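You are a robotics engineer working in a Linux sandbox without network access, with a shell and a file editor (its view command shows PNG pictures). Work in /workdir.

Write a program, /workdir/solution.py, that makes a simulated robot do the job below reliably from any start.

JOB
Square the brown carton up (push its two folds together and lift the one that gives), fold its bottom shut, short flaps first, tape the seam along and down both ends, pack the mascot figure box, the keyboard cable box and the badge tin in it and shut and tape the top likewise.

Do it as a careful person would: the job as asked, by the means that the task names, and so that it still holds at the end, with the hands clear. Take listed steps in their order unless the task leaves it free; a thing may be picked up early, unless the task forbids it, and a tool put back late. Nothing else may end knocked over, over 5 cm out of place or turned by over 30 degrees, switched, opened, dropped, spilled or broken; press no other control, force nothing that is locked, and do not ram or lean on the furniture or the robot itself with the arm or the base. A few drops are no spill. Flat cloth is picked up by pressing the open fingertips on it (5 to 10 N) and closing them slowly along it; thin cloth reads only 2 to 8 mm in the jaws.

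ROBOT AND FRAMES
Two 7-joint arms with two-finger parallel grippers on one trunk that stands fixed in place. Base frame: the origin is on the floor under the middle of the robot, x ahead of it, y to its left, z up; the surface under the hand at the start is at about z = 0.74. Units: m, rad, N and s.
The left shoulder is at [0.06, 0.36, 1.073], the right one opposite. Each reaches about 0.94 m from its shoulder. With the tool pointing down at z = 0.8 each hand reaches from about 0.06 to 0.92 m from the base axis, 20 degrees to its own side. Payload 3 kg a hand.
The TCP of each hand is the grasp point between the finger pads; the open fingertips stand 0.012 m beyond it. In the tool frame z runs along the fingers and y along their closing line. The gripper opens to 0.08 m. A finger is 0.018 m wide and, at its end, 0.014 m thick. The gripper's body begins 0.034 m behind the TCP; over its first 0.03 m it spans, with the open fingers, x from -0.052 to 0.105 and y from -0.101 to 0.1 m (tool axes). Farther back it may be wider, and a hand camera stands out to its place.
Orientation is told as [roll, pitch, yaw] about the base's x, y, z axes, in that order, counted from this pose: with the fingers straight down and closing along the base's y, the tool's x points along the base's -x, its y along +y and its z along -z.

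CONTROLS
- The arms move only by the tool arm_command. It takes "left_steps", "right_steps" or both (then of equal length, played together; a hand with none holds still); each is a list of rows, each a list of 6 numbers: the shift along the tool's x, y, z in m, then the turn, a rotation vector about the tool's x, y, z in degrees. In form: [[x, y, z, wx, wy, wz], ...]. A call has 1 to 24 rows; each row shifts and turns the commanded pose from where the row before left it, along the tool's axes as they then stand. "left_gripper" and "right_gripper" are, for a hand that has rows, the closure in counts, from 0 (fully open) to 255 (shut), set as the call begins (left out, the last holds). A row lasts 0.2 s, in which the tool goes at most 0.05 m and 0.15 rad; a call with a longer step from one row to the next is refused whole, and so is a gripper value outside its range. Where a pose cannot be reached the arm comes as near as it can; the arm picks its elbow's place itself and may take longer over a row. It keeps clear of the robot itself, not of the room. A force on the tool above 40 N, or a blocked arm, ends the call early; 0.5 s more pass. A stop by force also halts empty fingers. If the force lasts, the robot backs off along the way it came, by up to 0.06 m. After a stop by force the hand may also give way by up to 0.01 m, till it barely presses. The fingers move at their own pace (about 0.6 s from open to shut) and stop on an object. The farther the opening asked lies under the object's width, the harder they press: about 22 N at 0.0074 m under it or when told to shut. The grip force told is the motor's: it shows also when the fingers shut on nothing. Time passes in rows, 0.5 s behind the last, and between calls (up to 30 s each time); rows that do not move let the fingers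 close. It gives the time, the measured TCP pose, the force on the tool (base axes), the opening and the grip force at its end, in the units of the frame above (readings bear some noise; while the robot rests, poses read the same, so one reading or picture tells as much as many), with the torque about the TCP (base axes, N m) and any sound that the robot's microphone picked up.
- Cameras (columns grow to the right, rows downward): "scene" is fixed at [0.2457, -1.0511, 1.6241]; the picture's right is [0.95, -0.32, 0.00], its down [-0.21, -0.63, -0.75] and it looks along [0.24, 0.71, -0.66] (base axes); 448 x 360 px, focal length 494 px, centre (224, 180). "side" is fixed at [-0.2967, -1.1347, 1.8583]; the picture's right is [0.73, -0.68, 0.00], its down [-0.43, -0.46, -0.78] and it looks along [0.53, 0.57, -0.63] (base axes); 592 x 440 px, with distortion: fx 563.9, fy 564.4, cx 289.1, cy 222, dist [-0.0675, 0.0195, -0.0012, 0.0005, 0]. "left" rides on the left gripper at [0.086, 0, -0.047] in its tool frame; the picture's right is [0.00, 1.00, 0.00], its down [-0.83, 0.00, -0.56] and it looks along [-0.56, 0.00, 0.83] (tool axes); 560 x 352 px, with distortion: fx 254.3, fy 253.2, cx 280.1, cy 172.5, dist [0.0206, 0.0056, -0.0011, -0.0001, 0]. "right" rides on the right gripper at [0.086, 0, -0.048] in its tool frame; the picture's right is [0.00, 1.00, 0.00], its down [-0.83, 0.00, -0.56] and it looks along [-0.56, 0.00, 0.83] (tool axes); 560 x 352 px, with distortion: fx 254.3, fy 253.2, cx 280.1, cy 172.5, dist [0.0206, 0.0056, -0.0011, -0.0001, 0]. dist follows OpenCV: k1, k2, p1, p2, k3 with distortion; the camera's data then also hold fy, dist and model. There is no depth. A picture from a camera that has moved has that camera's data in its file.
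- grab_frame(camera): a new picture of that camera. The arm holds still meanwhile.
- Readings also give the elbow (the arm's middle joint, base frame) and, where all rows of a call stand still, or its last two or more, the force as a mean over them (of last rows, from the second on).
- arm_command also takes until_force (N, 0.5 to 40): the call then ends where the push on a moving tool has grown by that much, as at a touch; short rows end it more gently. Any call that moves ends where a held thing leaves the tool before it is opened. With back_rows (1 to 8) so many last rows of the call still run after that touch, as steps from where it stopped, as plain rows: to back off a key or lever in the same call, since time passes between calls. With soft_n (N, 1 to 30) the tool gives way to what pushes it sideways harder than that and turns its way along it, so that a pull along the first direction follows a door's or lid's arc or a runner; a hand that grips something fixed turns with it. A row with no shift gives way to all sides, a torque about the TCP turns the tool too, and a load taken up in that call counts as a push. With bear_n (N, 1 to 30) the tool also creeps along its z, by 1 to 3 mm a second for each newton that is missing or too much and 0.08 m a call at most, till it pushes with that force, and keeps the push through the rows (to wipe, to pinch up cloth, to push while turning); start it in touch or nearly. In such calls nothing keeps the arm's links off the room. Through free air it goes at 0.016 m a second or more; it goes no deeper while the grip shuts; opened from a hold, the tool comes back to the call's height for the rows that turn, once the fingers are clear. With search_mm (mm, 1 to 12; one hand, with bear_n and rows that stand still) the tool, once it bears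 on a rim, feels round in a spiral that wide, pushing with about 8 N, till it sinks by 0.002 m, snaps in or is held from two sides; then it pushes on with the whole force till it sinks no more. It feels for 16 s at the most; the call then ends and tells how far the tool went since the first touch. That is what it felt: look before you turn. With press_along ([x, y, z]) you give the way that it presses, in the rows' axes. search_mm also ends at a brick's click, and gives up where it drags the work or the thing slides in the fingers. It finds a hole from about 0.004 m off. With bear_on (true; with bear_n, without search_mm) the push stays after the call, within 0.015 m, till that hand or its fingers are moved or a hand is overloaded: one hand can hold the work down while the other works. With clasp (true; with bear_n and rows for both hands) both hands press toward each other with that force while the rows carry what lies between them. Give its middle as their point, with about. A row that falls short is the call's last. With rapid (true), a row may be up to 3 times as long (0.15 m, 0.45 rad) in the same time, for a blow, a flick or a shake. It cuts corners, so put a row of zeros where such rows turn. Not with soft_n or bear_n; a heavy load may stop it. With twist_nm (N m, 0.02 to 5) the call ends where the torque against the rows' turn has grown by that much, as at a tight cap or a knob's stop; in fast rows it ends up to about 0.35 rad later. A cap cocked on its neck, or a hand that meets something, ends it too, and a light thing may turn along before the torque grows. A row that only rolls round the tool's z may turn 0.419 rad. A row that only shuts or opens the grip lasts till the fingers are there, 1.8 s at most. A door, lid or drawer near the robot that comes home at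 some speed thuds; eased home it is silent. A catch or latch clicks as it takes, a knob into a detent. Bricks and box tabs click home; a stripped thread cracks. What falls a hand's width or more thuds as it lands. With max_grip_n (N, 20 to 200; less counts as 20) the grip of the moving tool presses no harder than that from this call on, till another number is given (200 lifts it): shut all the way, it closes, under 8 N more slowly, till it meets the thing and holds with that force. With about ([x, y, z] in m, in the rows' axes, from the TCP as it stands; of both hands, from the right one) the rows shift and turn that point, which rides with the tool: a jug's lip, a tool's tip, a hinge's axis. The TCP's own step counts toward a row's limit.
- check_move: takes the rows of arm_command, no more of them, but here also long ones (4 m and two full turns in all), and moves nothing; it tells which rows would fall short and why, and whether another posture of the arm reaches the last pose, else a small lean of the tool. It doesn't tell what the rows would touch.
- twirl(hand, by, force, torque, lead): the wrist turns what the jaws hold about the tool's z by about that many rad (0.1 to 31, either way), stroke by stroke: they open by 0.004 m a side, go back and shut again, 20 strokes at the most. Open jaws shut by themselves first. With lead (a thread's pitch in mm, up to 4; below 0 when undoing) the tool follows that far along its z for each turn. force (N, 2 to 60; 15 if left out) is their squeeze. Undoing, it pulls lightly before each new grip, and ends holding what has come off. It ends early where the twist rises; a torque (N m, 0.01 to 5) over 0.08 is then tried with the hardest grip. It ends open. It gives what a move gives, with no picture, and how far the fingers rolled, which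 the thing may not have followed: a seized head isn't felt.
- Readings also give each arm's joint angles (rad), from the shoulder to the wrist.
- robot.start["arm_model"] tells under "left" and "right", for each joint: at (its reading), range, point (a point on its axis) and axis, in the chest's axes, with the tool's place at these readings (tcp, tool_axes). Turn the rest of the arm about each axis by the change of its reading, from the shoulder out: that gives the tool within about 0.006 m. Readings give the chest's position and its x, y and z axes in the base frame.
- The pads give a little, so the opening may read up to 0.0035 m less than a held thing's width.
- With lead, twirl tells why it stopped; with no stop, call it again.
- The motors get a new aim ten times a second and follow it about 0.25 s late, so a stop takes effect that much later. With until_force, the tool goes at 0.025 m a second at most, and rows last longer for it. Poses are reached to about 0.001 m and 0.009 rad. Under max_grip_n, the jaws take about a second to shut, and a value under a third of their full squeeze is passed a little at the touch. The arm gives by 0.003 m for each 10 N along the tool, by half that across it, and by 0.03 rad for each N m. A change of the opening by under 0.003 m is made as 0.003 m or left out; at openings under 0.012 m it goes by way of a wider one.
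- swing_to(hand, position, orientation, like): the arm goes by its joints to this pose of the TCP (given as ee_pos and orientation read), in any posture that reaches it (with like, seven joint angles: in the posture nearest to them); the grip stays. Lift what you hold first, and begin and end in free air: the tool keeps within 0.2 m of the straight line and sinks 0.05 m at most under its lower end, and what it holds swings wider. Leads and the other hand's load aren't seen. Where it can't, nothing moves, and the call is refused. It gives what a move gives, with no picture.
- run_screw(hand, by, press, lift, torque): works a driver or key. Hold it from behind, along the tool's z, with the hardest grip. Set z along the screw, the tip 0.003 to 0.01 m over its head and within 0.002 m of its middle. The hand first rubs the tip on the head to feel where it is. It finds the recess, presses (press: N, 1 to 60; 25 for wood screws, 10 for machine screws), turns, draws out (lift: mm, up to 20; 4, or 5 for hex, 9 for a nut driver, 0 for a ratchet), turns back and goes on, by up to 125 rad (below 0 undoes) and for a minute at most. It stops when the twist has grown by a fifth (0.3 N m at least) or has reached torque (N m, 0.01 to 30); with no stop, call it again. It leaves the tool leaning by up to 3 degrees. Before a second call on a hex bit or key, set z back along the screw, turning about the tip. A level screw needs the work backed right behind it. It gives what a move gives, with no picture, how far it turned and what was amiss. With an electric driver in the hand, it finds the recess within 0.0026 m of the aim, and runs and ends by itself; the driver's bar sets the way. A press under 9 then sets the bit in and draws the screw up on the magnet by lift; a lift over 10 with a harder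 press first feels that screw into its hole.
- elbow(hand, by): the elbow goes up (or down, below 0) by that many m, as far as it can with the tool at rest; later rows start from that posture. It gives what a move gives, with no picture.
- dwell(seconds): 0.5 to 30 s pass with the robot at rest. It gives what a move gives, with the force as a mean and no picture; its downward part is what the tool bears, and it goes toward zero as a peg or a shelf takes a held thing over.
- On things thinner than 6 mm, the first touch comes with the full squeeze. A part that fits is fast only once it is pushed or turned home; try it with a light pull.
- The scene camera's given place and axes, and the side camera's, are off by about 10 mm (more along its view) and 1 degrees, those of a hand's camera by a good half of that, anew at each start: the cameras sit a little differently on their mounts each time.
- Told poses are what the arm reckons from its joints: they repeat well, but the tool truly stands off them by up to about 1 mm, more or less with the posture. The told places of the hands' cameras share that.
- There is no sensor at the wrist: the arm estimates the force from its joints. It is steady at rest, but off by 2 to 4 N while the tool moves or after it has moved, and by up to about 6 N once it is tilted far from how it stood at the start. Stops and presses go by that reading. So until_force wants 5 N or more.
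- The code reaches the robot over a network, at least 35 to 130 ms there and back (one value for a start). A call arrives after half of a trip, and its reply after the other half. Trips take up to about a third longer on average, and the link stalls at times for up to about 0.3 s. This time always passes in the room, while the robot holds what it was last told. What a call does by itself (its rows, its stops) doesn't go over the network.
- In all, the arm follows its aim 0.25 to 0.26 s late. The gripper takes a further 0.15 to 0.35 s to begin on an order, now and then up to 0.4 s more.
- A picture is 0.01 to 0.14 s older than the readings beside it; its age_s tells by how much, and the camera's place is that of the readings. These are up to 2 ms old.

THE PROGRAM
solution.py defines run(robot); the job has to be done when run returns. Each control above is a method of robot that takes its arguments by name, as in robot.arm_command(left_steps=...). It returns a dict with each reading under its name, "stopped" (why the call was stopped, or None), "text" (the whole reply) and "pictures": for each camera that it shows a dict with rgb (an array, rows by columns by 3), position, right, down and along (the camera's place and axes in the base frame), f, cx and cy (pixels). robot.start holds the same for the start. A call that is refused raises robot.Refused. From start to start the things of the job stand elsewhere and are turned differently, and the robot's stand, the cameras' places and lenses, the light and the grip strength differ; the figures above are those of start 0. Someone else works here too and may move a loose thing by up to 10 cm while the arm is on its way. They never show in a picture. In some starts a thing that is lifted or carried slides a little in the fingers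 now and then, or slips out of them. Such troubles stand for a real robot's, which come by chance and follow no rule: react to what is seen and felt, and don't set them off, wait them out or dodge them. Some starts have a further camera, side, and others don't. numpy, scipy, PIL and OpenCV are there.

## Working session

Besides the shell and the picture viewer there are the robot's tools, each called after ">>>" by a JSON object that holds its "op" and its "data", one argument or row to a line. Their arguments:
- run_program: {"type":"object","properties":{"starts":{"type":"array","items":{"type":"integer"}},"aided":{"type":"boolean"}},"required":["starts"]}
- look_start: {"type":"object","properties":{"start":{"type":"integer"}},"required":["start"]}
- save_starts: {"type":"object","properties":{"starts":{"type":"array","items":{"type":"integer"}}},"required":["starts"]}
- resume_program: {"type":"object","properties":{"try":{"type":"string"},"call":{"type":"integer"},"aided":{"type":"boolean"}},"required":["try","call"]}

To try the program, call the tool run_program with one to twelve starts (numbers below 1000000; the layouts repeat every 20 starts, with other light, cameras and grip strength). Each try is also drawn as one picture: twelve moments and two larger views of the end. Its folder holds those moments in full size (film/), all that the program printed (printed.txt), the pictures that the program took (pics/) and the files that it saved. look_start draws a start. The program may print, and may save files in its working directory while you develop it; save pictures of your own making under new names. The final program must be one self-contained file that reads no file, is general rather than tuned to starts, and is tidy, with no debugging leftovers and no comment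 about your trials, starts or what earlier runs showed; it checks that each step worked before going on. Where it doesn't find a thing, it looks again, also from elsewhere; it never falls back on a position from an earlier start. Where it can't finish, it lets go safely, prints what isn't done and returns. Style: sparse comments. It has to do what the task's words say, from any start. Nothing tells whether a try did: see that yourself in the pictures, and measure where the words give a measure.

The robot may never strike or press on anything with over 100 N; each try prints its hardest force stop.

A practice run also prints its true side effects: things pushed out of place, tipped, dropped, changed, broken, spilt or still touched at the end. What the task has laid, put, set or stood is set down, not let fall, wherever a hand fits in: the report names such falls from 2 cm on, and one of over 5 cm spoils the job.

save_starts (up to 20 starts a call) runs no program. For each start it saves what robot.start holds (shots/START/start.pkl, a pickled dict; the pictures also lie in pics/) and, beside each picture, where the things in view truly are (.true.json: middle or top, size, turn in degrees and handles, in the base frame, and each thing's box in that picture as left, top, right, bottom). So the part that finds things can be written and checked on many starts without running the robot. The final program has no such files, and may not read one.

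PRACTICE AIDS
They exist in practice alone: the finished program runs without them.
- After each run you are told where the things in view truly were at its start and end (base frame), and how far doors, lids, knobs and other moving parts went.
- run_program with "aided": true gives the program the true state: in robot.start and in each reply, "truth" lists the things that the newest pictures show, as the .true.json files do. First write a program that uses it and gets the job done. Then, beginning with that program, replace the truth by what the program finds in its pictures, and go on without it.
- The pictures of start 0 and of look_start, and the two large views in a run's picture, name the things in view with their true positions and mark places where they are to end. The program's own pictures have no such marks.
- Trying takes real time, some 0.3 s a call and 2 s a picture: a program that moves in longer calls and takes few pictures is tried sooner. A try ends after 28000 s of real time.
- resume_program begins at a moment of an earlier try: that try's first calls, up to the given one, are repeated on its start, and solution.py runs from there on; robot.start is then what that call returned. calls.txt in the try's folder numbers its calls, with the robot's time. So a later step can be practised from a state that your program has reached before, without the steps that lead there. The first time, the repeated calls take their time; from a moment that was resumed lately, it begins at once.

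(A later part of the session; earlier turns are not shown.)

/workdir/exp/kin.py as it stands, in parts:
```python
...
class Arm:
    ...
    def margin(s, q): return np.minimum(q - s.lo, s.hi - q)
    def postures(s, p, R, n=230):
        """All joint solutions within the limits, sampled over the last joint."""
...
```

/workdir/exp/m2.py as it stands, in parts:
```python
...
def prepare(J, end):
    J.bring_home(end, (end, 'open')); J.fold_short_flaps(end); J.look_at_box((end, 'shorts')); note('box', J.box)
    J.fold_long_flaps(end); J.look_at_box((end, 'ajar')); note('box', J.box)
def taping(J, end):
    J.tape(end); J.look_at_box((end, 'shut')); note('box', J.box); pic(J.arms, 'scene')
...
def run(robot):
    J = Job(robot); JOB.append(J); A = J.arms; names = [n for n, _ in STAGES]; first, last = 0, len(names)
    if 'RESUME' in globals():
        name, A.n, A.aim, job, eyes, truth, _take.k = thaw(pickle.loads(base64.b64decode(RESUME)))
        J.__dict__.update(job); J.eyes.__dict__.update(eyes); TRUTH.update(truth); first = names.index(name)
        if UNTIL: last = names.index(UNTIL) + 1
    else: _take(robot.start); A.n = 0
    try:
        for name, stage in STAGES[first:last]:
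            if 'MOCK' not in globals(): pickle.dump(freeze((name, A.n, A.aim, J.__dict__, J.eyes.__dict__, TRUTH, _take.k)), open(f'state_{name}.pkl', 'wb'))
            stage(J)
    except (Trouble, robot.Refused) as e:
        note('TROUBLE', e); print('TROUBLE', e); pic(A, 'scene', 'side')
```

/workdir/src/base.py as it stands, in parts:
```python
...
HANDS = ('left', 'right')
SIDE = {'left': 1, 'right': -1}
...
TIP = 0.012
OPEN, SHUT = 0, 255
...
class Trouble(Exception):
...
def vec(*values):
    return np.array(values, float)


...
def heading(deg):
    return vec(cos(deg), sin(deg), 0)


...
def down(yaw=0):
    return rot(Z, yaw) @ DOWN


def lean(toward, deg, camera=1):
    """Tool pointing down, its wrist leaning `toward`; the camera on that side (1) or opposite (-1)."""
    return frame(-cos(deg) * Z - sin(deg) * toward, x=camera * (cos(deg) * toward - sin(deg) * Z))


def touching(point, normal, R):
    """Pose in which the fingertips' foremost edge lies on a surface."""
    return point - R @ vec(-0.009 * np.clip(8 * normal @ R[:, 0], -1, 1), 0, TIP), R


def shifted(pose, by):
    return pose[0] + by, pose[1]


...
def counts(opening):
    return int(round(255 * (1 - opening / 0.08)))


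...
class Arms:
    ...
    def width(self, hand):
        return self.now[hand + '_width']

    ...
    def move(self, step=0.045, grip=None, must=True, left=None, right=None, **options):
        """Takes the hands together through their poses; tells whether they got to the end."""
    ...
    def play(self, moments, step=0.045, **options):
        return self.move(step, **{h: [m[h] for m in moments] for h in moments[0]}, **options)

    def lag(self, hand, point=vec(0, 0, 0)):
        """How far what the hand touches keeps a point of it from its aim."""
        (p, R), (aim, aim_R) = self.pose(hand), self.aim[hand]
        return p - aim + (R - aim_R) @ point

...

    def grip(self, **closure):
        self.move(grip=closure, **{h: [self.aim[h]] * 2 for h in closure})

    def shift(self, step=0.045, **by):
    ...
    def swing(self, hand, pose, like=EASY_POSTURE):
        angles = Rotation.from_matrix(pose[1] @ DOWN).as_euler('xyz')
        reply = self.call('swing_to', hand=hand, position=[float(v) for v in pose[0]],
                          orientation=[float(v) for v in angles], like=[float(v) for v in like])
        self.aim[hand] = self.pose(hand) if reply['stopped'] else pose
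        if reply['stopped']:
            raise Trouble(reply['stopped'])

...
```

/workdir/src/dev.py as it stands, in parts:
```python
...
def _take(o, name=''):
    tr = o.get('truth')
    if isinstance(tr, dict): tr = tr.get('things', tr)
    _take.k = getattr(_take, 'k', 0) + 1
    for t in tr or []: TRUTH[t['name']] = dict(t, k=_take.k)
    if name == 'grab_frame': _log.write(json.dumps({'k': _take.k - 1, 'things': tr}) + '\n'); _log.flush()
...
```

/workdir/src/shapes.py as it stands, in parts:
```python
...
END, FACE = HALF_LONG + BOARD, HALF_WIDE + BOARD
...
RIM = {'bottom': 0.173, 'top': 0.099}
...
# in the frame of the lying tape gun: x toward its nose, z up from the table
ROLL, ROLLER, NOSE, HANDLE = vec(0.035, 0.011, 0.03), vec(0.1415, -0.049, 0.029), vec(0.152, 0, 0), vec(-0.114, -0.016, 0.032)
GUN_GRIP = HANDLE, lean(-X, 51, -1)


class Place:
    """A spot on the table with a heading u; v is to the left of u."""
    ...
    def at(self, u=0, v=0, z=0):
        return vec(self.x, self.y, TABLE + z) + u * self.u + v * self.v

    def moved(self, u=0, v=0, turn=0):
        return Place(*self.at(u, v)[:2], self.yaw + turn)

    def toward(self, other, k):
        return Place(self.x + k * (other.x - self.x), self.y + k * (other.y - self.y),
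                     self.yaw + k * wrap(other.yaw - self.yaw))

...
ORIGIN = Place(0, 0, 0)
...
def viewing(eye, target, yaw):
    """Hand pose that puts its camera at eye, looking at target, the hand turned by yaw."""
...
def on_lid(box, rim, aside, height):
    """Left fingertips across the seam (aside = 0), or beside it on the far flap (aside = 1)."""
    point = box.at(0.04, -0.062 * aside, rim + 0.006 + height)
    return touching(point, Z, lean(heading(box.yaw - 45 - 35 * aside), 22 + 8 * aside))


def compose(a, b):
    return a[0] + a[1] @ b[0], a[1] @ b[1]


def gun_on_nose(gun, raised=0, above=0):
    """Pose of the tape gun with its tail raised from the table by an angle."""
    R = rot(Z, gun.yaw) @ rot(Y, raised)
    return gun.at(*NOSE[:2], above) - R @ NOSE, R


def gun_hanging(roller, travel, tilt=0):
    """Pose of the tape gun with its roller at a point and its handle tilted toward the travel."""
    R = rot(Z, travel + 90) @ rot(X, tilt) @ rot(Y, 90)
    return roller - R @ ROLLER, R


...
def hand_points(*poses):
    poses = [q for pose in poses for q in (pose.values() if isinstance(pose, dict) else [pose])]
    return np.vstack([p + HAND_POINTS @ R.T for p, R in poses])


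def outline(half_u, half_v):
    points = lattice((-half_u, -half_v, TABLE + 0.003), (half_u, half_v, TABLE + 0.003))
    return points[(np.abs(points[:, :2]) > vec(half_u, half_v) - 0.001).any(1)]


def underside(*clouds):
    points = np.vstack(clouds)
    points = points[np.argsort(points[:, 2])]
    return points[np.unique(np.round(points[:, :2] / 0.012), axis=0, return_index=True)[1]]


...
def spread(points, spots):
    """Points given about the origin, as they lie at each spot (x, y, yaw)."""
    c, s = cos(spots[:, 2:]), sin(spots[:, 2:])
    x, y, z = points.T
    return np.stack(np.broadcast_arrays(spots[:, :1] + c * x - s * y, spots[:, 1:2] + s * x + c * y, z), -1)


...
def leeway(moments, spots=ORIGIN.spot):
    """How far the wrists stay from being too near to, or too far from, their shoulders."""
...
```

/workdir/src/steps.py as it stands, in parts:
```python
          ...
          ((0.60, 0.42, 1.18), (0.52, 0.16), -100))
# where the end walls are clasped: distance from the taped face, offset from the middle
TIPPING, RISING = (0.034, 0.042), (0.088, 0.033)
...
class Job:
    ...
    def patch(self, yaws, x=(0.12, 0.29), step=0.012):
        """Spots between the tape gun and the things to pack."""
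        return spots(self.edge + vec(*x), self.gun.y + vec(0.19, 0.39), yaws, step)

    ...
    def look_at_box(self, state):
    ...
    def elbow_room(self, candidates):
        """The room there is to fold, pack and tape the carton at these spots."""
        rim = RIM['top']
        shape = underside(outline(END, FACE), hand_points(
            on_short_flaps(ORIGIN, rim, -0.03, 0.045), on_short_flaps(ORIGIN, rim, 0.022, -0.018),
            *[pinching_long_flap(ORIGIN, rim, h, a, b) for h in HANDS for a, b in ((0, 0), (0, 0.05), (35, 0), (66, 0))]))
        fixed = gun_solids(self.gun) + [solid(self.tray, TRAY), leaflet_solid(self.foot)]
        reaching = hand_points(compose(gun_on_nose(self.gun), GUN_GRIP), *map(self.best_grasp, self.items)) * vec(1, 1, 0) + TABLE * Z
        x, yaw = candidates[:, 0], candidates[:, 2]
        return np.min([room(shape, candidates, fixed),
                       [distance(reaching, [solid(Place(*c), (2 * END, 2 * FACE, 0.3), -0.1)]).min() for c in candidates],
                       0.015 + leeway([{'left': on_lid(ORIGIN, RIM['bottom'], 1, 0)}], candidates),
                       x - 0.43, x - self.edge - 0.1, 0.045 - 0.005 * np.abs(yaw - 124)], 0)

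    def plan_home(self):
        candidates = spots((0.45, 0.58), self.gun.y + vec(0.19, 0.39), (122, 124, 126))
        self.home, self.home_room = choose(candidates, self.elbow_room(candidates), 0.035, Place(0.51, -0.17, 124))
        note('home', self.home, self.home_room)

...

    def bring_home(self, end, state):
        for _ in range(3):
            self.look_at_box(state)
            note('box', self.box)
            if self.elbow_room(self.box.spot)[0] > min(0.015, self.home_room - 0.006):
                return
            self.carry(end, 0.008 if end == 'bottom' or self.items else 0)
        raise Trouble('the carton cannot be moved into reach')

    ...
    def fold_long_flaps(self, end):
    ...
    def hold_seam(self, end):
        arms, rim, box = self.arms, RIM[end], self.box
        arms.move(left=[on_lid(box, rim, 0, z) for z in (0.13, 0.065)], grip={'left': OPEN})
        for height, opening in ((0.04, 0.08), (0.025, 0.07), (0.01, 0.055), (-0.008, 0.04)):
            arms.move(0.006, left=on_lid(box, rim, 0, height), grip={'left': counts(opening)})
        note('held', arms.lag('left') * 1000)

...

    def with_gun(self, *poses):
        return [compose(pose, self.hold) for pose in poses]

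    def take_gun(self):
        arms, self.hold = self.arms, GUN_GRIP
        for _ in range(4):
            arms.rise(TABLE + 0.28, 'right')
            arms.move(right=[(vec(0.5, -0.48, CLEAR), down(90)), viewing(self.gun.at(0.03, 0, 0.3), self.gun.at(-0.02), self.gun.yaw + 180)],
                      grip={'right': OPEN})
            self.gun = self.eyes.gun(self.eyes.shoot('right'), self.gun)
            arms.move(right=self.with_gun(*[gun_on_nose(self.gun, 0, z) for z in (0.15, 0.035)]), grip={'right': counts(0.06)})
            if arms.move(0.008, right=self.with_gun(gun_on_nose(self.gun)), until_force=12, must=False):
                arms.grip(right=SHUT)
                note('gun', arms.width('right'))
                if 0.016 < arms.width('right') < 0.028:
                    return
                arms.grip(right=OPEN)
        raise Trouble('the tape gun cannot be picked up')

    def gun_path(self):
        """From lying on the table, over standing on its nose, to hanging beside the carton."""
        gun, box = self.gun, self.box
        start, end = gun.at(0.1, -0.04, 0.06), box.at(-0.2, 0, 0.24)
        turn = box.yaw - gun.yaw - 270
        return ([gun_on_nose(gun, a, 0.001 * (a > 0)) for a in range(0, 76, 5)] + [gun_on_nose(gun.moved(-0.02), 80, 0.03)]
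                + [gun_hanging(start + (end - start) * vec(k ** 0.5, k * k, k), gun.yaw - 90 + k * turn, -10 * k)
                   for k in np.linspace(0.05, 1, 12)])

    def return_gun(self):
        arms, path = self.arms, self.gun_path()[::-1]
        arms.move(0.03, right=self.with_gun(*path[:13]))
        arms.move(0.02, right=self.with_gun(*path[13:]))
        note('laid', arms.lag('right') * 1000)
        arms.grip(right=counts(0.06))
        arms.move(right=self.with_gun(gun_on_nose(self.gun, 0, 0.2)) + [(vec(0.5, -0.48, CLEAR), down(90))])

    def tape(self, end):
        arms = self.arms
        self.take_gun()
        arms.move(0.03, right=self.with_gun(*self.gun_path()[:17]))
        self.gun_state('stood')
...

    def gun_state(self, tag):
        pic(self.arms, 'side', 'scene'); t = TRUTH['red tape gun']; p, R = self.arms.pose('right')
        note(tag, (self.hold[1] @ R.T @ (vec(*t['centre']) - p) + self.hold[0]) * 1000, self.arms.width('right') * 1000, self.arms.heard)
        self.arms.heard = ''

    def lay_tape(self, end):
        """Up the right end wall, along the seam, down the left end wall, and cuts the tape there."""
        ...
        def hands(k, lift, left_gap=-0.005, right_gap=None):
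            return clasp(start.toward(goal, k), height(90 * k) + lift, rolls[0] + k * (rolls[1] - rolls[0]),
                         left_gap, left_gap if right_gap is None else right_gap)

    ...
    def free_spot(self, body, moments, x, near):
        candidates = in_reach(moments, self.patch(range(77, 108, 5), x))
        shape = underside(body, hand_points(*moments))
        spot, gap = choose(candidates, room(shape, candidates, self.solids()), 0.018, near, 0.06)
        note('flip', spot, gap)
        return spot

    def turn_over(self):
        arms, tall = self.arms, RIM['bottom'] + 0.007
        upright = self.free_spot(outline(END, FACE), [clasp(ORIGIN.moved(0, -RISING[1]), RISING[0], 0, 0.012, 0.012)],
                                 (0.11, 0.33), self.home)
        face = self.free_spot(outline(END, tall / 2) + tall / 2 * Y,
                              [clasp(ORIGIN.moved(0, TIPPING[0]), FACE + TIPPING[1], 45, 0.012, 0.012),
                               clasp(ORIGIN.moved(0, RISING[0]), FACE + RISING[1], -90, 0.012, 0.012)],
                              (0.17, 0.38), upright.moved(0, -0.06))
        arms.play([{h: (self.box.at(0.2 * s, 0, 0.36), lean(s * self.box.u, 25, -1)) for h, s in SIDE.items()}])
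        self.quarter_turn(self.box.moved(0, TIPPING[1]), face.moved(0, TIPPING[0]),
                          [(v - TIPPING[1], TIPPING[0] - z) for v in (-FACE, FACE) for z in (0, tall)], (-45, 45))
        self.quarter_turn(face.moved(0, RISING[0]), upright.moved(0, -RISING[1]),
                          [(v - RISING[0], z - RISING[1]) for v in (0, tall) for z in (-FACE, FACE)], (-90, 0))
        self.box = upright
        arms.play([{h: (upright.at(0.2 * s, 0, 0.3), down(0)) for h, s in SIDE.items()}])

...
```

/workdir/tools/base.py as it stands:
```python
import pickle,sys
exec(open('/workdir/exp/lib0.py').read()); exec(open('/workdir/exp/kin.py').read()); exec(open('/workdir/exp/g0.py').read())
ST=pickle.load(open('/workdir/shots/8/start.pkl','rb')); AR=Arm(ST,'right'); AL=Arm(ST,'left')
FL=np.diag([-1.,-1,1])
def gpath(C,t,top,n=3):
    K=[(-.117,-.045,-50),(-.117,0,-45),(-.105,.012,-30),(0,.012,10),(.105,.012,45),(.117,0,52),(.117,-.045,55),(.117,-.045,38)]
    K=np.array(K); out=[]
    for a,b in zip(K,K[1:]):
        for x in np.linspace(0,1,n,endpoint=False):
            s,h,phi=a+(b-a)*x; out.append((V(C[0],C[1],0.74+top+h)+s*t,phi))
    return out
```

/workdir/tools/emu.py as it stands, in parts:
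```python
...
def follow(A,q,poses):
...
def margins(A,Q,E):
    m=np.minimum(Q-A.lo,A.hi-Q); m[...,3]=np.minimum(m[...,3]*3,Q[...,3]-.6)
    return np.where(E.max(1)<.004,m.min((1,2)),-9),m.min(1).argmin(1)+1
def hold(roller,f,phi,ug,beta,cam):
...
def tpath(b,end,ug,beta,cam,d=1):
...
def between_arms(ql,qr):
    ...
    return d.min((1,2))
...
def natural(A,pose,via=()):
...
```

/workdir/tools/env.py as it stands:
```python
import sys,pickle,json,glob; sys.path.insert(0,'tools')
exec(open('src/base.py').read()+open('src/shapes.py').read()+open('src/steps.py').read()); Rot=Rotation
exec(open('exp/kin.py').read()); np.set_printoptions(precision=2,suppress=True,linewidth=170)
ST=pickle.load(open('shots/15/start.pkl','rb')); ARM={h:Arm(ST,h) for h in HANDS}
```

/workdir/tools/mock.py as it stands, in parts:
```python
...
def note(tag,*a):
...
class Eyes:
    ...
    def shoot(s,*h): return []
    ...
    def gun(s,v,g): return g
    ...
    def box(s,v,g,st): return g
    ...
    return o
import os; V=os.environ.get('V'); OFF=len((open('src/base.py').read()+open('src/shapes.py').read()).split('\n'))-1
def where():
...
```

```bash
cd /workdir; cat > tools/e3.py <<'P'
exec(open('tools/emu.py').read()); A=ARM['right']; L=ARM['left']
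def lid(b,end,s,v,alpha,th,h=0): return touching(b.at(s,v,RIM[end]+.006+h),Z,lean(heading(b.yaw-alpha),th))
for ug,beta,cam in ((-.114,51,-1),):
  for x,y in ((.42,-.24),(.42,-.1),(.5,-.26),(.5,-.15),(.5,-.08),(.57,-.24),(.57,-.1)):
    s=''
    for psi in (95,102,110):
      s+=' |'
      for end in RIM:
        b=Place(x,y,psi); P=tpath(b,end,ug,beta,cam); Q,PP,E=follow(A,natural(A,P[0]),P); m,j=margins(A,Q,E); Qr=Q[0,-24::3]
        best=(-9,)
        for ss in (0,.04,.08):
          for al,th in ((80,30),(95,30),(90,45)):
            q=L.postures(*lid(b,end,ss,-.062,al,th),n=80); q=q[(L.margin(q).min(1)>.15)&(np.abs(q[:,4])<2.2)&(q[:,3]>.8)] if len(q) else q
            if not len(q): continue
            g=np.min([between_arms(q,np.tile(r,(len(q),1))) for r in Qr],0); i=g.argmax()
            if g[i]>best[0]: best=g[i],ss,al,th,L.fk(q[i])[2][3]
        s+=f' R{m[0]:5.2f} '+(f'g{best[0]*1e3:4.0f} {best[1]*100:.0f},{best[2]},{best[3]} z{best[4][2]:.2f}' if len(best)>1 else 'none')
    print(x,y,s)
P
time python3 tools/e3.py
```

```text
0.42 -0.24  | R 0.57 g  41 8,80,30 z1.10 R 0.17 g  40 8,95,30 z1.07 | R 0.56 g  83 8,90,45 z1.13 R 0.18 g  74 8,90,45 z1.07 | R 0.48 g 123 8,90,45 z1.09 R 0.22 g 113 8,90,45 z1.10
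0.42 -0.1  | R 0.41 g   2 8,80,30 z1.09 R 0.10 g -18 8,80,30 z1.13 | R 0.63 g  -1 8,80,30 z1.12 R 0.37 g -20 8,80,30 z1.07 | R 0.61 g   6 4,80,30 z1.19 R 0.50 g -19 4,80,30 z1.16
0.5 -0.26  | R 0.74 g -45 8,80,30 z1.10 R 0.59 g -49 8,80,30 z1.08 | R 0.67 g  32 8,80,30 z1.11 R 0.54 g  27 8,80,30 z1.10 | R 0.59 g  66 8,90,45 z1.11 R 0.49 g  75 8,90,45 z1.08
0.5 -0.15  | R 0.73 g -11 8,80,30 z1.09 R 0.58 g -13 8,80,30 z1.08 | R 0.73 g  40 8,80,30 z1.09 R 0.58 g  33 8,80,30 z1.08 | R 0.70 g  64 8,90,45 z1.10 R 0.55 g  57 8,80,30 z1.09
0.5 -0.08  | R 0.60 g -15 8,80,30 z1.08 R 0.51 g -21 8,80,30 z1.08 | R 0.72 g   9 8,80,30 z1.12 R 0.57 g  -2 8,80,30 z1.11 | R 0.75 g  25 8,80,30 z1.12 R 0.60 g   9 8,80,30 z1.11
0.57 -0.24  | R 0.91 none R 0.71 none | R 0.87 none R 0.69 none | R 0.77 g  33 8,80,30 z1.11 R 0.62 g  28 8,80,30 z1.09
0.57 -0.1  | R 0.45 g -16 8,95,30 z1.10 R 0.61 g -73 4,80,30 z1.08 | R 0.75 g -30 8,80,30 z1.12 R 0.62 g -26 8,80,30 z1.07 | R 0.75 g  39 8,80,30 z1.09 R 0.68 g  33 8,80,30 z1.08
real	0m7.921s
user	0m7.935s
sys	0m0.148s
```

```bash
cd /workdir
python3 - <<'P'
s=open('src/shapes.py').read()
s=s.replace("""vec(-0.114, -0.016, 0.032)
GUN_GRIP = HANDLE, lean(-X, 51, -1)
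""","""vec(-0.12, -0.016, 0.027)
GUN_LEAN, TAPING_YAW = 51, 125
""")
s=s.replace('''def gun_on_nose(''','''def on_handle(angle):
    """Pose of the hand in the frame of the tape gun, which can swivel between the pads."""
    return HANDLE, lean(-X, angle, -1)


def at_ends(box, rim, gap, height=0):
    return {h: touching(box.at(s * (END + gap), 0, rim - 0.028 + height), s * box.u, lean(s * box.u, 25)) for h, s in SIDE.items()}


def gun_on_nose(''')
s=s.replace("return point - R @ vec(-0.009 * np.clip(8 * normal @ R[:, 0], -1, 1), 0, TIP), R","return point - R @ vec(-0.009 * np.clip(8 * normal @ R[:, 0], -1, 1), 0, TIP), R")
open('src/shapes.py','w').write(s)
s=open('src/steps.py').read()
s=s.replace("compose(gun_on_nose(self.gun), GUN_GRIP), *map","compose(gun_on_nose(self.gun), on_handle(0)), *map")
s=s.replace("""        shape = underside(outline(END, FACE), hand_points(
""","""        turning = [Place(0, 0, yaw) for yaw in (0, 17, 34)]
        shape = underside(*spread(outline(END, FACE), np.vstack([p.spot for p in turning])), hand_points(
            *[at_ends(p, rim, 0.01) for p in turning],
""")
s=s.replace("""0.015 + leeway([{'left': on_lid(ORIGIN, RIM['bottom'], 1, 0)}], candidates),
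                       x - 0.43, x - self.edge - 0.1, 0.045 - 0.005 * np.abs(yaw - 124)], 0)""",
"""0.015 + leeway([{'left': on_lid(turning[-1], RIM['bottom'], 1, 0)}], candidates),
                       x - 0.44, x - self.edge - 0.1, 0.045 - 0.005 * np.abs(yaw - 91)], 0)""")
s=s.replace("(122, 124, 126))","(88, 91, 94))").replace("Place(0.51, -0.17, 124))","Place(0.51, -0.16, 91))")
s=s.replace("# where the end walls","ELBOW_OUT = (1.1, -0.9, -1.1, 2.4, -0.7, 1.3, -1.2)\n# where the end walls")
s=s.replace('''    def bring_home(''','''    def turn(self, end, yaw):
        """Turns the carton on the spot between the open fingers of both hands."""
        arms, rim, start = self.arms, RIM[end], self.box
        goal = Place(start.x, start.y, yaw)
        arms.play([at_ends(start, rim, 0.05, 0.14), at_ends(start, rim, 0.025, 0.05)], grip=dict.fromkeys(HANDS, OPEN))
        arms.play([at_ends(start, rim, 0.012)], 0.015)
        arms.play([at_ends(start.toward(goal, k), rim, -0.002) for k in np.linspace(0, 1, 13)], 0.006)
        note('turned', *[arms.lag(h) * 1000 for h in HANDS])
        arms.play([at_ends(goal, rim, 0.012)], 0.005)
        arms.play([at_ends(goal, rim, 0.025, 0.05), at_ends(goal, rim, 0.05, 0.14)])
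        self.box = goal

    def bring_home(''')
a=s.index("    def with_gun"); b=s.index("    def gun_state")
s=s[:a]+'''    def with_gun(self, *poses):
        return [compose(pose, self.hold) for pose in poses]

    def take_gun(self):
        arms, self.hold = self.arms, on_handle(0)
        arms.move(right=ABOVE_GUN, grip={'right': counts(0.06)})
        arms.swing('right', ABOVE_GUN, ELBOW_OUT)
        for _ in range(4):
            arms.move(right=self.with_gun(gun_on_nose(self.gun.moved(0.03), 0, 0.2)), grip={'right': counts(0.06)})
            self.gun = self.eyes.gun(self.eyes.shoot('right'), self.gun)
            arms.move(right=self.with_gun(gun_on_nose(self.gun, 0, 0.04)))
            if arms.move(0.008, right=self.with_gun(gun_on_nose(self.gun)), until_force=12, must=False):
                arms.grip(right=SHUT, max_grip_n=20)
                note('gun', arms.width('right'))
                if 0.016 < arms.width('right') < 0.028:
                    return
                arms.grip(right=counts(0.06))
        raise Trouble('the tape gun cannot be picked up')

    def raising(self):
        """Hand poses from the lying gun to the gun standing on its nose; on the way it swivels in the jaws."""
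        near = self.gun.moved(-np.clip(self.gun.x - 0.48, 0, 0.12))
        return ([compose(gun_on_nose(self.gun), on_handle(0))]
                + [compose(gun_on_nose(near, a), on_handle(min(1.3 * a, GUN_LEAN))) for a in range(0, 76, 5)]
                + [compose(gun_on_nose(near, 82, 0.03), on_handle(GUN_LEAN))])

    def carrying(self):
        """Hand poses that bring the hanging gun from there to the right end of the carton."""
        start, end = self.raising()[-1][0], compose(gun_hanging(self.box.at(-0.2, 0, 0.24), self.box.yaw, -10), self.hold)[0]
        turn = self.box.yaw - self.gun.yaw - 270
        return [(start + (end - start) * vec(k * k, k * k, k), gun_hanging(start, self.gun.yaw - 90 + k * turn, -10 * k)[1] @ self.hold[1])
                for k in np.linspace(0.05, 1, 12)]

    def return_gun(self):
        arms = self.arms
        arms.move(0.03, right=self.carrying()[::-1], max_grip_n=20)
        arms.move(0.02, right=self.raising()[::-1])
        note('laid', arms.lag('right') * 1000)
        arms.grip(right=counts(0.06), max_grip_n=200)
        arms.move(right=[shifted(arms.aim['right'], 0.2 * Z), ABOVE_GUN])
        arms.swing('right', (ABOVE_GUN[0], down(0)))

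    def tape(self, end):
        arms = self.arms
        self.turn(end, TAPING_YAW)
        arms.move(left=viewing(self.box.at(0.2, -0.1, 0.42), self.box.at(0.05, 0, 0.12), -30), right=ABOVE_GUN)
        self.box = self.eyes.box(self.eyes.shoot('left'), self.box, (end, 'ajar'))
        note('box', self.box)
        self.take_gun()
        arms.move(0.02, right=self.raising()[1:])
        self.hold = on_handle(GUN_LEAN)
        arms.grip(right=SHUT, max_grip_n=200)
        self.gun_state('stood')
        arms.move(0.03, right=self.carrying())
        self.gun_state('hung')
        self.hold_seam(end)
        self.lay_tape(end)
        self.gun_state('done')
        self.return_gun()

'''+s[b:]
s=s.replace("ELBOW_OUT = (","ABOVE_GUN = vec(0.46, -0.5, 1.08), down(90)\nELBOW_OUT = (")
s=s.replace("    def turn_over(self):\n        arms, tall = self.arms, RIM['bottom'] + 0.007\n","    def turn_over(self):\n        arms, tall = self.arms, RIM['bottom'] + 0.007\n        self.turn('bottom', 90)\n")
s=s.replace("self.patch(range(77, 108, 5), x)","self.patch(range(77, 98, 5), x)")
open('src/steps.py','w').write(s)
s=open('src/base.py').read()
s=s.replace("""    def grip(self, **closure):
        self.move(grip=closure, **{h: [self.aim[h]] * 2 for h in closure})
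""","""    def grip(self, **args):
        closure = {h: args.pop(h) for h in HANDS if h in args}
        self.move(grip=closure, **{h: [self.aim[h]] * 2 for h in closure}, **args)
""")
open('src/base.py','w').write(s)
s=open('exp/m2.py').read()
s=s.replace("J.fold_long_flaps(end); J.look_at_box((end, 'ajar')); note('box', J.box)","J.fold_long_flaps(end)")
open('exp/m2.py','w').write(s)
P
V=1 python3 tools/mock.py exp/m2.py 1 15 | cut -c1-230 | head -70
```

```text
   fold_long_flaps:235 arms -11 [-0.4   0.44  0.82  2.19  1.75  0.78 -0.1 ] [-0.5  -0.03  1.06  2.1   0.03  1.05  0.53]
   return_gun:294<tape:316 right 0.09 q7 [ 0.37  0.62 -0.6   1.32  0.11  1.87 -3.54] -> [ 0.6  -0.25 -1.02  2.84 -0.38  0.34 -3.43] [ 0.43 -0.47  0.89]
   return_gun:297<tape:316 right -9.00 q7 [ 2.02 -0.44 -2.35  2.49 -0.77  0.45 -3.03] -> [ 0.39 -0.49 -0.66  2.44 -0.33  1.12 -1.64] [ 0.46 -0.5   1.08]
   fold_long_flaps:233 arms -69 [-0.84  1.43  1.37  2.22  0.8  -0.    0.11] [ 0.47  0.35  0.09  2.26 -0.06  0.54  0.6 ]
   fold_long_flaps:235 arms -82 [-0.84  1.43  1.37  2.22  0.8  -0.    0.11] [ 0.45  0.07  0.12  2.2  -0.01  0.87  0.56]
   fold_long_flaps:237 left -0.09 q2 [-0.86  1.51  1.38  2.25  0.75 -0.07 -0.01] -> [-0.95  1.81  1.35  2.32  0.48 -0.19 -0.39] [0.56 0.03 0.87]
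   fold_long_flaps:243 left -0.02 q2 [-0.93  1.75  1.37  2.31  0.54 -0.18 -0.3 ] -> [-0.84  1.41  1.37  2.21  0.86  0.01  0.07] [0.58 0.03 0.89]
   turn:195<tape:302 left -9.00 q6 [ 0.08  0.36  0.59  2.58  0.29 -0.16 -0.66] -> [-1.68  0.17  2.3   2.7   0.15  0.15 -0.51] [0.45 0.07 0.96]
   lay_tape:340<tape:314 arms 5 [ 0.21  0.64  0.33  1.79  0.38  0.93 -2.13] [ 1.06  0.37  0.28  1.95 -1.34  1.29  1.09]
   lay_tape:341<tape:314 arms 8 [ 0.21  0.64  0.33  1.79  0.38  0.93 -2.13] [ 1.08  0.48  0.26  1.94 -1.4   1.28  1.19]
   return_gun:294<tape:316 right 0.09 q7 [ 0.38  0.62 -0.62  1.32  0.12  1.87 -3.54] -> [ 0.6  -0.25 -1.03  2.84 -0.39  0.34 -3.43] [ 0.43 -0.47  0.89]
   return_gun:297<tape:316 right -9.00 q7 [ 2.02 -0.44 -2.35  2.49 -0.77  0.45 -3.03] -> [ 0.39 -0.49 -0.66  2.44 -0.33  1.12 -1.64] [ 0.46 -0.5   1.08]
1 542s home (0.54,-0.07,91) 42 stand (0.52,-0.12,-100) 30 flip (0.54,-0.07,97) 18 flip (0.61,-0.13,97) 25 | square_up=8l:masc | fold_long_flaps=-0.09lq2 turn=-9.00lq6 return_gun=-9.00rq7 | fold_long_flaps=-82arms lay_tape=5arms
   look_at_flat:59<make_room:108 right 0.10 q4 [ 0.33  0.02 -0.26  2.99  0.03  0.14 -1.53] -> [ 0.32 -0.4  -0.33  2.99 -0.24  0.54 -1.35] [ 0.37 -0.34  0.9 ]
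   slide:130<make_room:122 right 0.10 q4 [ 0.3  -0.41 -0.4   2.9  -0.3   0.64 -1.57] -> [ 0.19  0.22  0.02  2.92  0.52 -0.01 -1.89] [ 0.37 -0.34  0.77]
   fold_long_flaps:228 left 0.06 q7 [ 0.6  -0.05  0.24  2.01  0.22  1.13  0.52] -> [0.37 0.36 0.16 2.07 1.73 0.95 0.74] [ 0.56 -0.06  0.98]
   fold_long_flaps:235 arms -11 [ 0.49  0.36  0.2   2.12  2.16  0.81 -0.13] [ 0.35 -0.37  0.02  2.47  0.01  1.03  0.35]
   quarter_turn:360<turn_over:387 left -0.06 q2 [-0.88  1.19  1.8   2.23 -1.08  0.98 -3.42] -> [-0.76  1.78  1.24  2.1  -2.65 -0.   -3.21] [ 0.45 -0.07  0.92]
   quarter_turn:361<turn_over:387 left -0.15 q2 [-0.75  1.81  1.23  2.08 -2.67 -0.01 -3.23] -> [-0.74  1.87  1.19  2.04 -2.68 -0.03 -3.28] [ 0.45 -0.07  0.88]
   quarter_turn:362<turn_over:387 left -0.17 q2 [-0.74  1.88  1.2   2.03 -2.67 -0.02 -3.29] -> [-0.69  1.9   1.22  2.   -2.69 -0.   -3.28] [ 0.45 -0.09  0.88]
   quarter_turn:365<turn_over:387 left -9.00 q6 [-0.69  1.89  1.23  2.01 -2.68  0.   -3.26] -> [ 0.4   1.61 -0.16  0.42 -1.56 -1.56 -1.28] [ 0.6  -0.06  0.87]
   look_at_box:69<bring_home:200 arms -28 [ 0.41  0.46  0.75  1.55 -0.33  1.26 -0.34] [ 0.17 -0.63 -0.31  2.49 -0.04  1.34 -0.42]
   look_at_box:72<bring_home:200 arms -17 [ 0.17 -0.09  0.68  2.04  0.24  1.13  0.39] [ 0.23 -0.68 -0.2   2.55  0.03  1.33 -0.3 ]
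   pack:437 left -9.00 q4 [0.52 0.7  0.47 1.33 0.11 1.29 0.86] -> [0.6  1.01 0.44 0.72 0.04 1.81 0.92] [ 0.51 -0.21  1.01]
   pick:410<pack:429 left -9.00 q4 [0.66 1.15 0.44 0.42 0.02 1.95 0.94] -> [0.66 1.15 0.44 0.42 0.02 1.95 0.94] [ 0.51 -0.21  1.02]
   pick:411<pack:429 left -9.00 q4 [ 0.61  1.    0.45  0.72 -0.02  1.81  0.82] -> [ 0.11 -0.24  0.45  2.68 -0.15  0.47 -2.34] [0.45 0.14 0.97]
   pack:437 left -9.00 q4 [0.79 0.92 0.19 0.82 0.03 1.82 0.99] -> [0.72 1.22 0.3  0.29 0.14 2.01 0.92] [ 0.51 -0.21  1.01]
   pick:410<pack:429 left -9.00 q4 [0.67 1.06 0.33 0.59 0.13 1.88 0.9 ] -> [0.67 1.06 0.33 0.59 0.13 1.88 0.9 ] [ 0.51 -0.21  1.02]
   pick:411<pack:429 left -9.00 q4 [0.73 1.21 0.33 0.29 0.05 2.   0.8 ] -> [ 0.94  2.06  0.21 -1.34 -0.5   2.64 -0.6 ] [0.42 0.07 0.97]
   pack:437 left -9.00 q4 [ 0.87  0.77 -0.05  1.09  0.37  1.56  0.77] -> [0.74 1.26 0.11 0.19 0.31 2.05 0.91] [ 0.51 -0.21  1.01]
   look_at_box:69<bring_home:200 left -9.00 q4 [0.7  1.06 0.22 0.49 0.22 1.96 0.9 ] -> [0.72 1.2  0.33 0.19 0.12 2.12 0.97] [ 0.51 -0.21  1.08]
   look_at_box:72<bring_home:200 left -3.64 q4 [ 0.78  1.25  0.31 -0.    0.08  2.18  0.88] -> [ 0.95  1.68  0.16 -1.11 -0.01  2.5   0.55] [ 0.39 -0.07  1.12]
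   fold_long_flaps:228 left 0.10 q7 [ 0.37 -0.05  0.47  2.02  0.23  1.12  0.51] -> [0.06 0.57 0.49 2.02 1.69 0.82 0.57] [ 0.56 -0.06  0.9 ]
   fold_long_flaps:235 arms -11 [ 0.18  0.58  0.51  2.06  2.16  0.75 -0.36] [ 0.3  -0.26  0.07  2.58  0.03  0.82  0.33]
15 568s home (0.49,-0.21,91) 15 slide (0.38,-0.24,-51) slide (0.37,-0.24,-75) slide (0.37,-0.23,-75) stand (0.36,-0.22,-100) 20 flip (0.50,-0.17,92) 18 flip (0.61,-0.18,77) 18 | slide=3r:roll square_up=6r:roll lay_tape=3r:leaf | l
```

```bash
cd /workdir; python3 - <<'P'
s=open('exp/m2.py').read()
s=s.replace("        if UNTIL: last = names.index(UNTIL) + 1\n    else: _take(robot.start); A.n = 0\n","    else: _take(robot.start); A.n = 0\n    if globals().get('UNTIL'): last = names.index(UNTIL) + 1\n")
open('exp/m2.py','w').write(s)
P
./mk.sh src/base.py src/shapes.py src/dev.py src/stub.py src/steps.py exp/m2.py; echo "UNTIL='tapeB'" >> solution.py
```

```text
(no output)
```

>>> {"op": "run_program", "data": {
  "starts": [0,8],
  "aided": true
}}

```text
start 0: the program ran to its end; ended at 203 s after 124 calls; force stops 1, the hardest at 40 N; side effects: prize carton back bottom is still touched; prize tape gun is still touched; picture: runs/061_start0/film.png
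truly, at the start (base frame, m): brown carton middle [0.515, -0.175, 0.742], turned -90.0 degrees; mascot figure box middle [0.445, 0.007, 0.767], turned 174.0 degrees; brown carton inside top [0.47, -0.175, 0.818], turned -90.0 degrees; keyboard cable box middle [0.461, 0.1, 0.762], turned 170.0 degrees; badge tin middle [0.477, 0.194, 0.761], turned 170.0 degrees; prize board middle [0.461, 0.1, 0.743], turned 170.0 degrees; brown carton back top flap middle [0.604, -0.325, 0.751], turned to 0.0 degrees (shut 90.0, open 0.0); brown carton back wall middle [0.515, -0.325, 0.751], turned to 178.0 degrees (shut 90.0, open 0.0); brown carton right wall middle [0.515, -0.355, 0.744], turned to 2.0 degrees (shut 90.0, open 0.0); brown carton front top flap middle [0.604, -0.175, 0.742], turned to 0.0 degrees (shut 90.0, open 0.0); brown carton left top flap middle [0.6, -0.145, 0.748], turned to 0.0 degrees (shut 90.0, open 0.0); purple lead middle [0.655, 0.295, 0.743]; brown carton left wall middle [0.515, -0.145, 0.748], turned to 2.0 degrees (shut 90.0, open 0.0); brown carton back bottom flap middle [0.426, -0.325, 0.751], turned to 0.0 degrees (shut 90.0, open 0.0); brown carton right bottom flap middle [0.43, -0.355, 0.744], turned to -0.0 degrees (shut 90.0, open 0.0); red tape gun middle [0.535, -0.525, 0.769], turned 10.0 degrees
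truly, at the end (base frame, m): brown carton middle [0.454, -0.249, 0.866], turned -64.0 degrees; mascot figure box middle [0.445, 0.007, 0.767], turned 174.0 degrees; brown carton inside top [0.523, -0.216, 0.911], turned -64.0 degrees; keyboard cable box middle [0.461, 0.1, 0.762], turned 170.0 degrees; badge tin middle [0.477, 0.194, 0.761], turned 170.0 degrees; brown carton back bottom flap middle [0.567, -0.196, 0.942], turned to 49.1 degrees (shut 90.0, open 0.0); brown carton left bottom flap middle [0.493, -0.154, 0.915], turned to 86.6 degrees (shut 90.0, open 0.0); brown carton front bottom flap middle [0.477, -0.238, 0.945], turned to 42.6 degrees (shut 90.0, open 0.0); brown carton back wall middle [0.593, -0.183, 0.866], turned to 90.4 degrees (shut 90.0, open 0.0); brown carton right bottom flap middle [0.553, -0.278, 0.915], turned to 87.1 degrees (shut 90.0, open 0.0); brown carton left wall middle [0.477, -0.12, 0.866], turned to 89.6 degrees (shut 90.0, open 0.0); red tape gun middle [0.616, -0.363, 1.056], turned -168.0 degrees; brown carton right wall middle [0.569, -0.313, 0.866], turned to 89.6 degrees (shut 90.0, open 0.0); brown carton back top flap middle [0.593, -0.183, 0.778], turned to -0.2 degrees (shut 90.0, open 0.0); brown carton left top flap middle [0.477, -0.12, 0.782], turned to 0.0 degrees (shut 90.0, open 0.0); brown carton front top flap middle [0.454, -0.249, 0.778], turned to 0.8 degrees (shut 90.0, open 0.0)
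truly, parts that move: brown carton back top flap turns from 90 (shut) to 0 (open) degrees: 0 at the start, -0.9 to 1.5 on the way, -0.2 at the end; brown carton back wall turns from 90 (shut) to 0 (open) degrees: 178 at the start, 45 to 178 on the way, 90.4 at the end; brown carton right wall turns from 90 (shut) to 0 (open) degrees: 2 at the start, 2 to 135 on the way, 89.6 at the end; brown carton front top flap turns from 90 (shut) to 0 (open) degrees: 0 at the start, 0 to 12.7 on the way, 0.8 at the end; brown carton left top flap turns from 90 (shut) to 0 (open) degrees: 0 at the start, 0 to 0 on the way, 0 at the end; brown carton left wall turns from 90 (shut) to 0 (open) degrees: 2 at the start, 2 to 135 on the way, 89.6 at the end; brown carton back bottom flap turns from 90 (shut) to 0 (open) degrees: 0 at the start, 0 to 65.1 on the way, 49.1 at the end; brown carton right bottom flap turns from 90 (shut) to 0 (open) degrees: -0 at the start, -0 to 119.3 on the way, 87.1 at the end
TROUBLE stopped in row 3 (left hand): the force on the tool passed its limit at 40 N (the readings are from after the stop); the commanded pose is now the measured one

start 8: the program ran to its end; ended at 171 s after 96 calls; force stops 1, the hardest at 41 N; side effects: prize carton back bottom is still touched; prize tape gun is still touched; picture: runs/061_start8/film.png
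truly, at the start (base frame, m): mascot figure box middle [0.667, 0.139, 0.767], turned -80.0 degrees; brown carton inside top [0.367, -0.13, 0.818], turned -76.0 degrees; keyboard cable box middle [0.573, 0.13, 0.762], turned -84.0 degrees; badge tin middle [0.478, 0.12, 0.761], turned -84.0 degrees; prize board middle [0.573, 0.13, 0.743], turned -84.0 degrees; brown carton back top flap middle [0.533, -0.243, 0.751], turned to 0.0 degrees (shut 90.0, open 0.0); brown carton back wall middle [0.447, -0.264, 0.751], turned to 178.0 degrees (shut 90.0, open 0.0); brown carton left top flap middle [0.485, -0.069, 0.748], turned to 0.0 degrees (shut 90.0, open 0.0); purple lead middle [0.605, 0.345, 0.743]; brown carton front top flap middle [0.496, -0.097, 0.742], turned to 0.0 degrees (shut 90.0, open 0.0); brown carton back bottom flap middle [0.361, -0.286, 0.751], turned to 0.0 degrees (shut 90.0, open 0.0); brown carton right bottom flap middle [0.372, -0.314, 0.744], turned to -0.0 degrees (shut 90.0, open 0.0); brown carton left wall middle [0.403, -0.09, 0.748], turned to 2.0 degrees (shut 90.0, open 0.0); blue lead middle [0.684, 0.345, 0.743]; red tape gun middle [0.513, -0.494, 0.769], turned 0.0 degrees; carton leaflet middle [0.805, -0.258, 0.873], turned -87.0 degrees
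truly, at the end (base frame, m): brown carton middle [0.404, -0.212, 0.867], turned -63.0 degrees; mascot figure box middle [0.667, 0.139, 0.767], turned -80.0 degrees; brown carton inside top [0.473, -0.178, 0.911], turned -63.0 degrees; keyboard cable box middle [0.573, 0.13, 0.762], turned -84.0 degrees; badge tin middle [0.478, 0.12, 0.761], turned -84.0 degrees; brown carton back bottom flap middle [0.516, -0.154, 0.943], turned to 46.9 degrees (shut 90.0, open 0.0); brown carton left bottom flap middle [0.442, -0.115, 0.915], turned to 87.4 degrees (shut 90.0, open 0.0); brown carton back wall middle [0.541, -0.141, 0.866], turned to 89.3 degrees (shut 90.0, open 0.0); brown carton front bottom flap middle [0.422, -0.204, 0.95], turned to 30.3 degrees (shut 90.0, open 0.0); brown carton right bottom flap middle [0.503, -0.238, 0.916], turned to 85.9 degrees (shut 90.0, open 0.0); brown carton left wall middle [0.424, -0.081, 0.866], turned to 90.7 degrees (shut 90.0, open 0.0); red tape gun middle [0.652, -0.404, 1.107], turned 171.0 degrees; brown carton right wall middle [0.521, -0.272, 0.867], turned to 90.7 degrees (shut 90.0, open 0.0); brown carton back top flap middle [0.54, -0.142, 0.778], turned to 1.3 degrees (shut 90.0, open 0.0); brown carton left top flap middle [0.424, -0.081, 0.782], turned to 0.0 degrees (shut 90.0, open 0.0); brown carton front top flap middle [0.405, -0.212, 0.778], turned to 0.8 degrees (shut 90.0, open 0.0)
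truly, parts that move: brown carton back top flap turns from 90 (shut) to 0 (open) degrees: 0 at the start, -0.6 to 1.3 on the way, 1.3 at the end; brown carton back wall turns from 90 (shut) to 0 (open) degrees: 178 at the start, 45 to 178 on the way, 89.3 at the end; brown carton left top flap turns from 90 (shut) to 0 (open) degrees: 0 at the start, 0 to 0 on the way, 0 at the end; brown carton front top flap turns from 90 (shut) to 0 (open) degrees: 0 at the start, -0.2 to 10 on the way, 0.8 at the end; brown carton back bottom flap turns from 90 (shut) to 0 (open) degrees: 0 at the start, 0 to 65.3 on the way, 46.9 at the end; brown carton right bottom flap turns from 90 (shut) to 0 (open) degrees: -0 at the start, -0 to 121.5 on the way, 85.9 at the end; brown carton left wall turns from 90 (shut) to 0 (open) degrees: 2 at the start, 2 to 135 on the way, 90.7 at the end; brown carton front bottom flap turns from 90 (shut) to 0 (open) degrees: 0 at the start, -2.3 to 65.3 on the way, 30.3 at the end
TROUBLE stopped in row 2 (left hand): the force on the tool passed its limit at 41 N (the readings are from after the stop); the commanded pose is now the measured one
```

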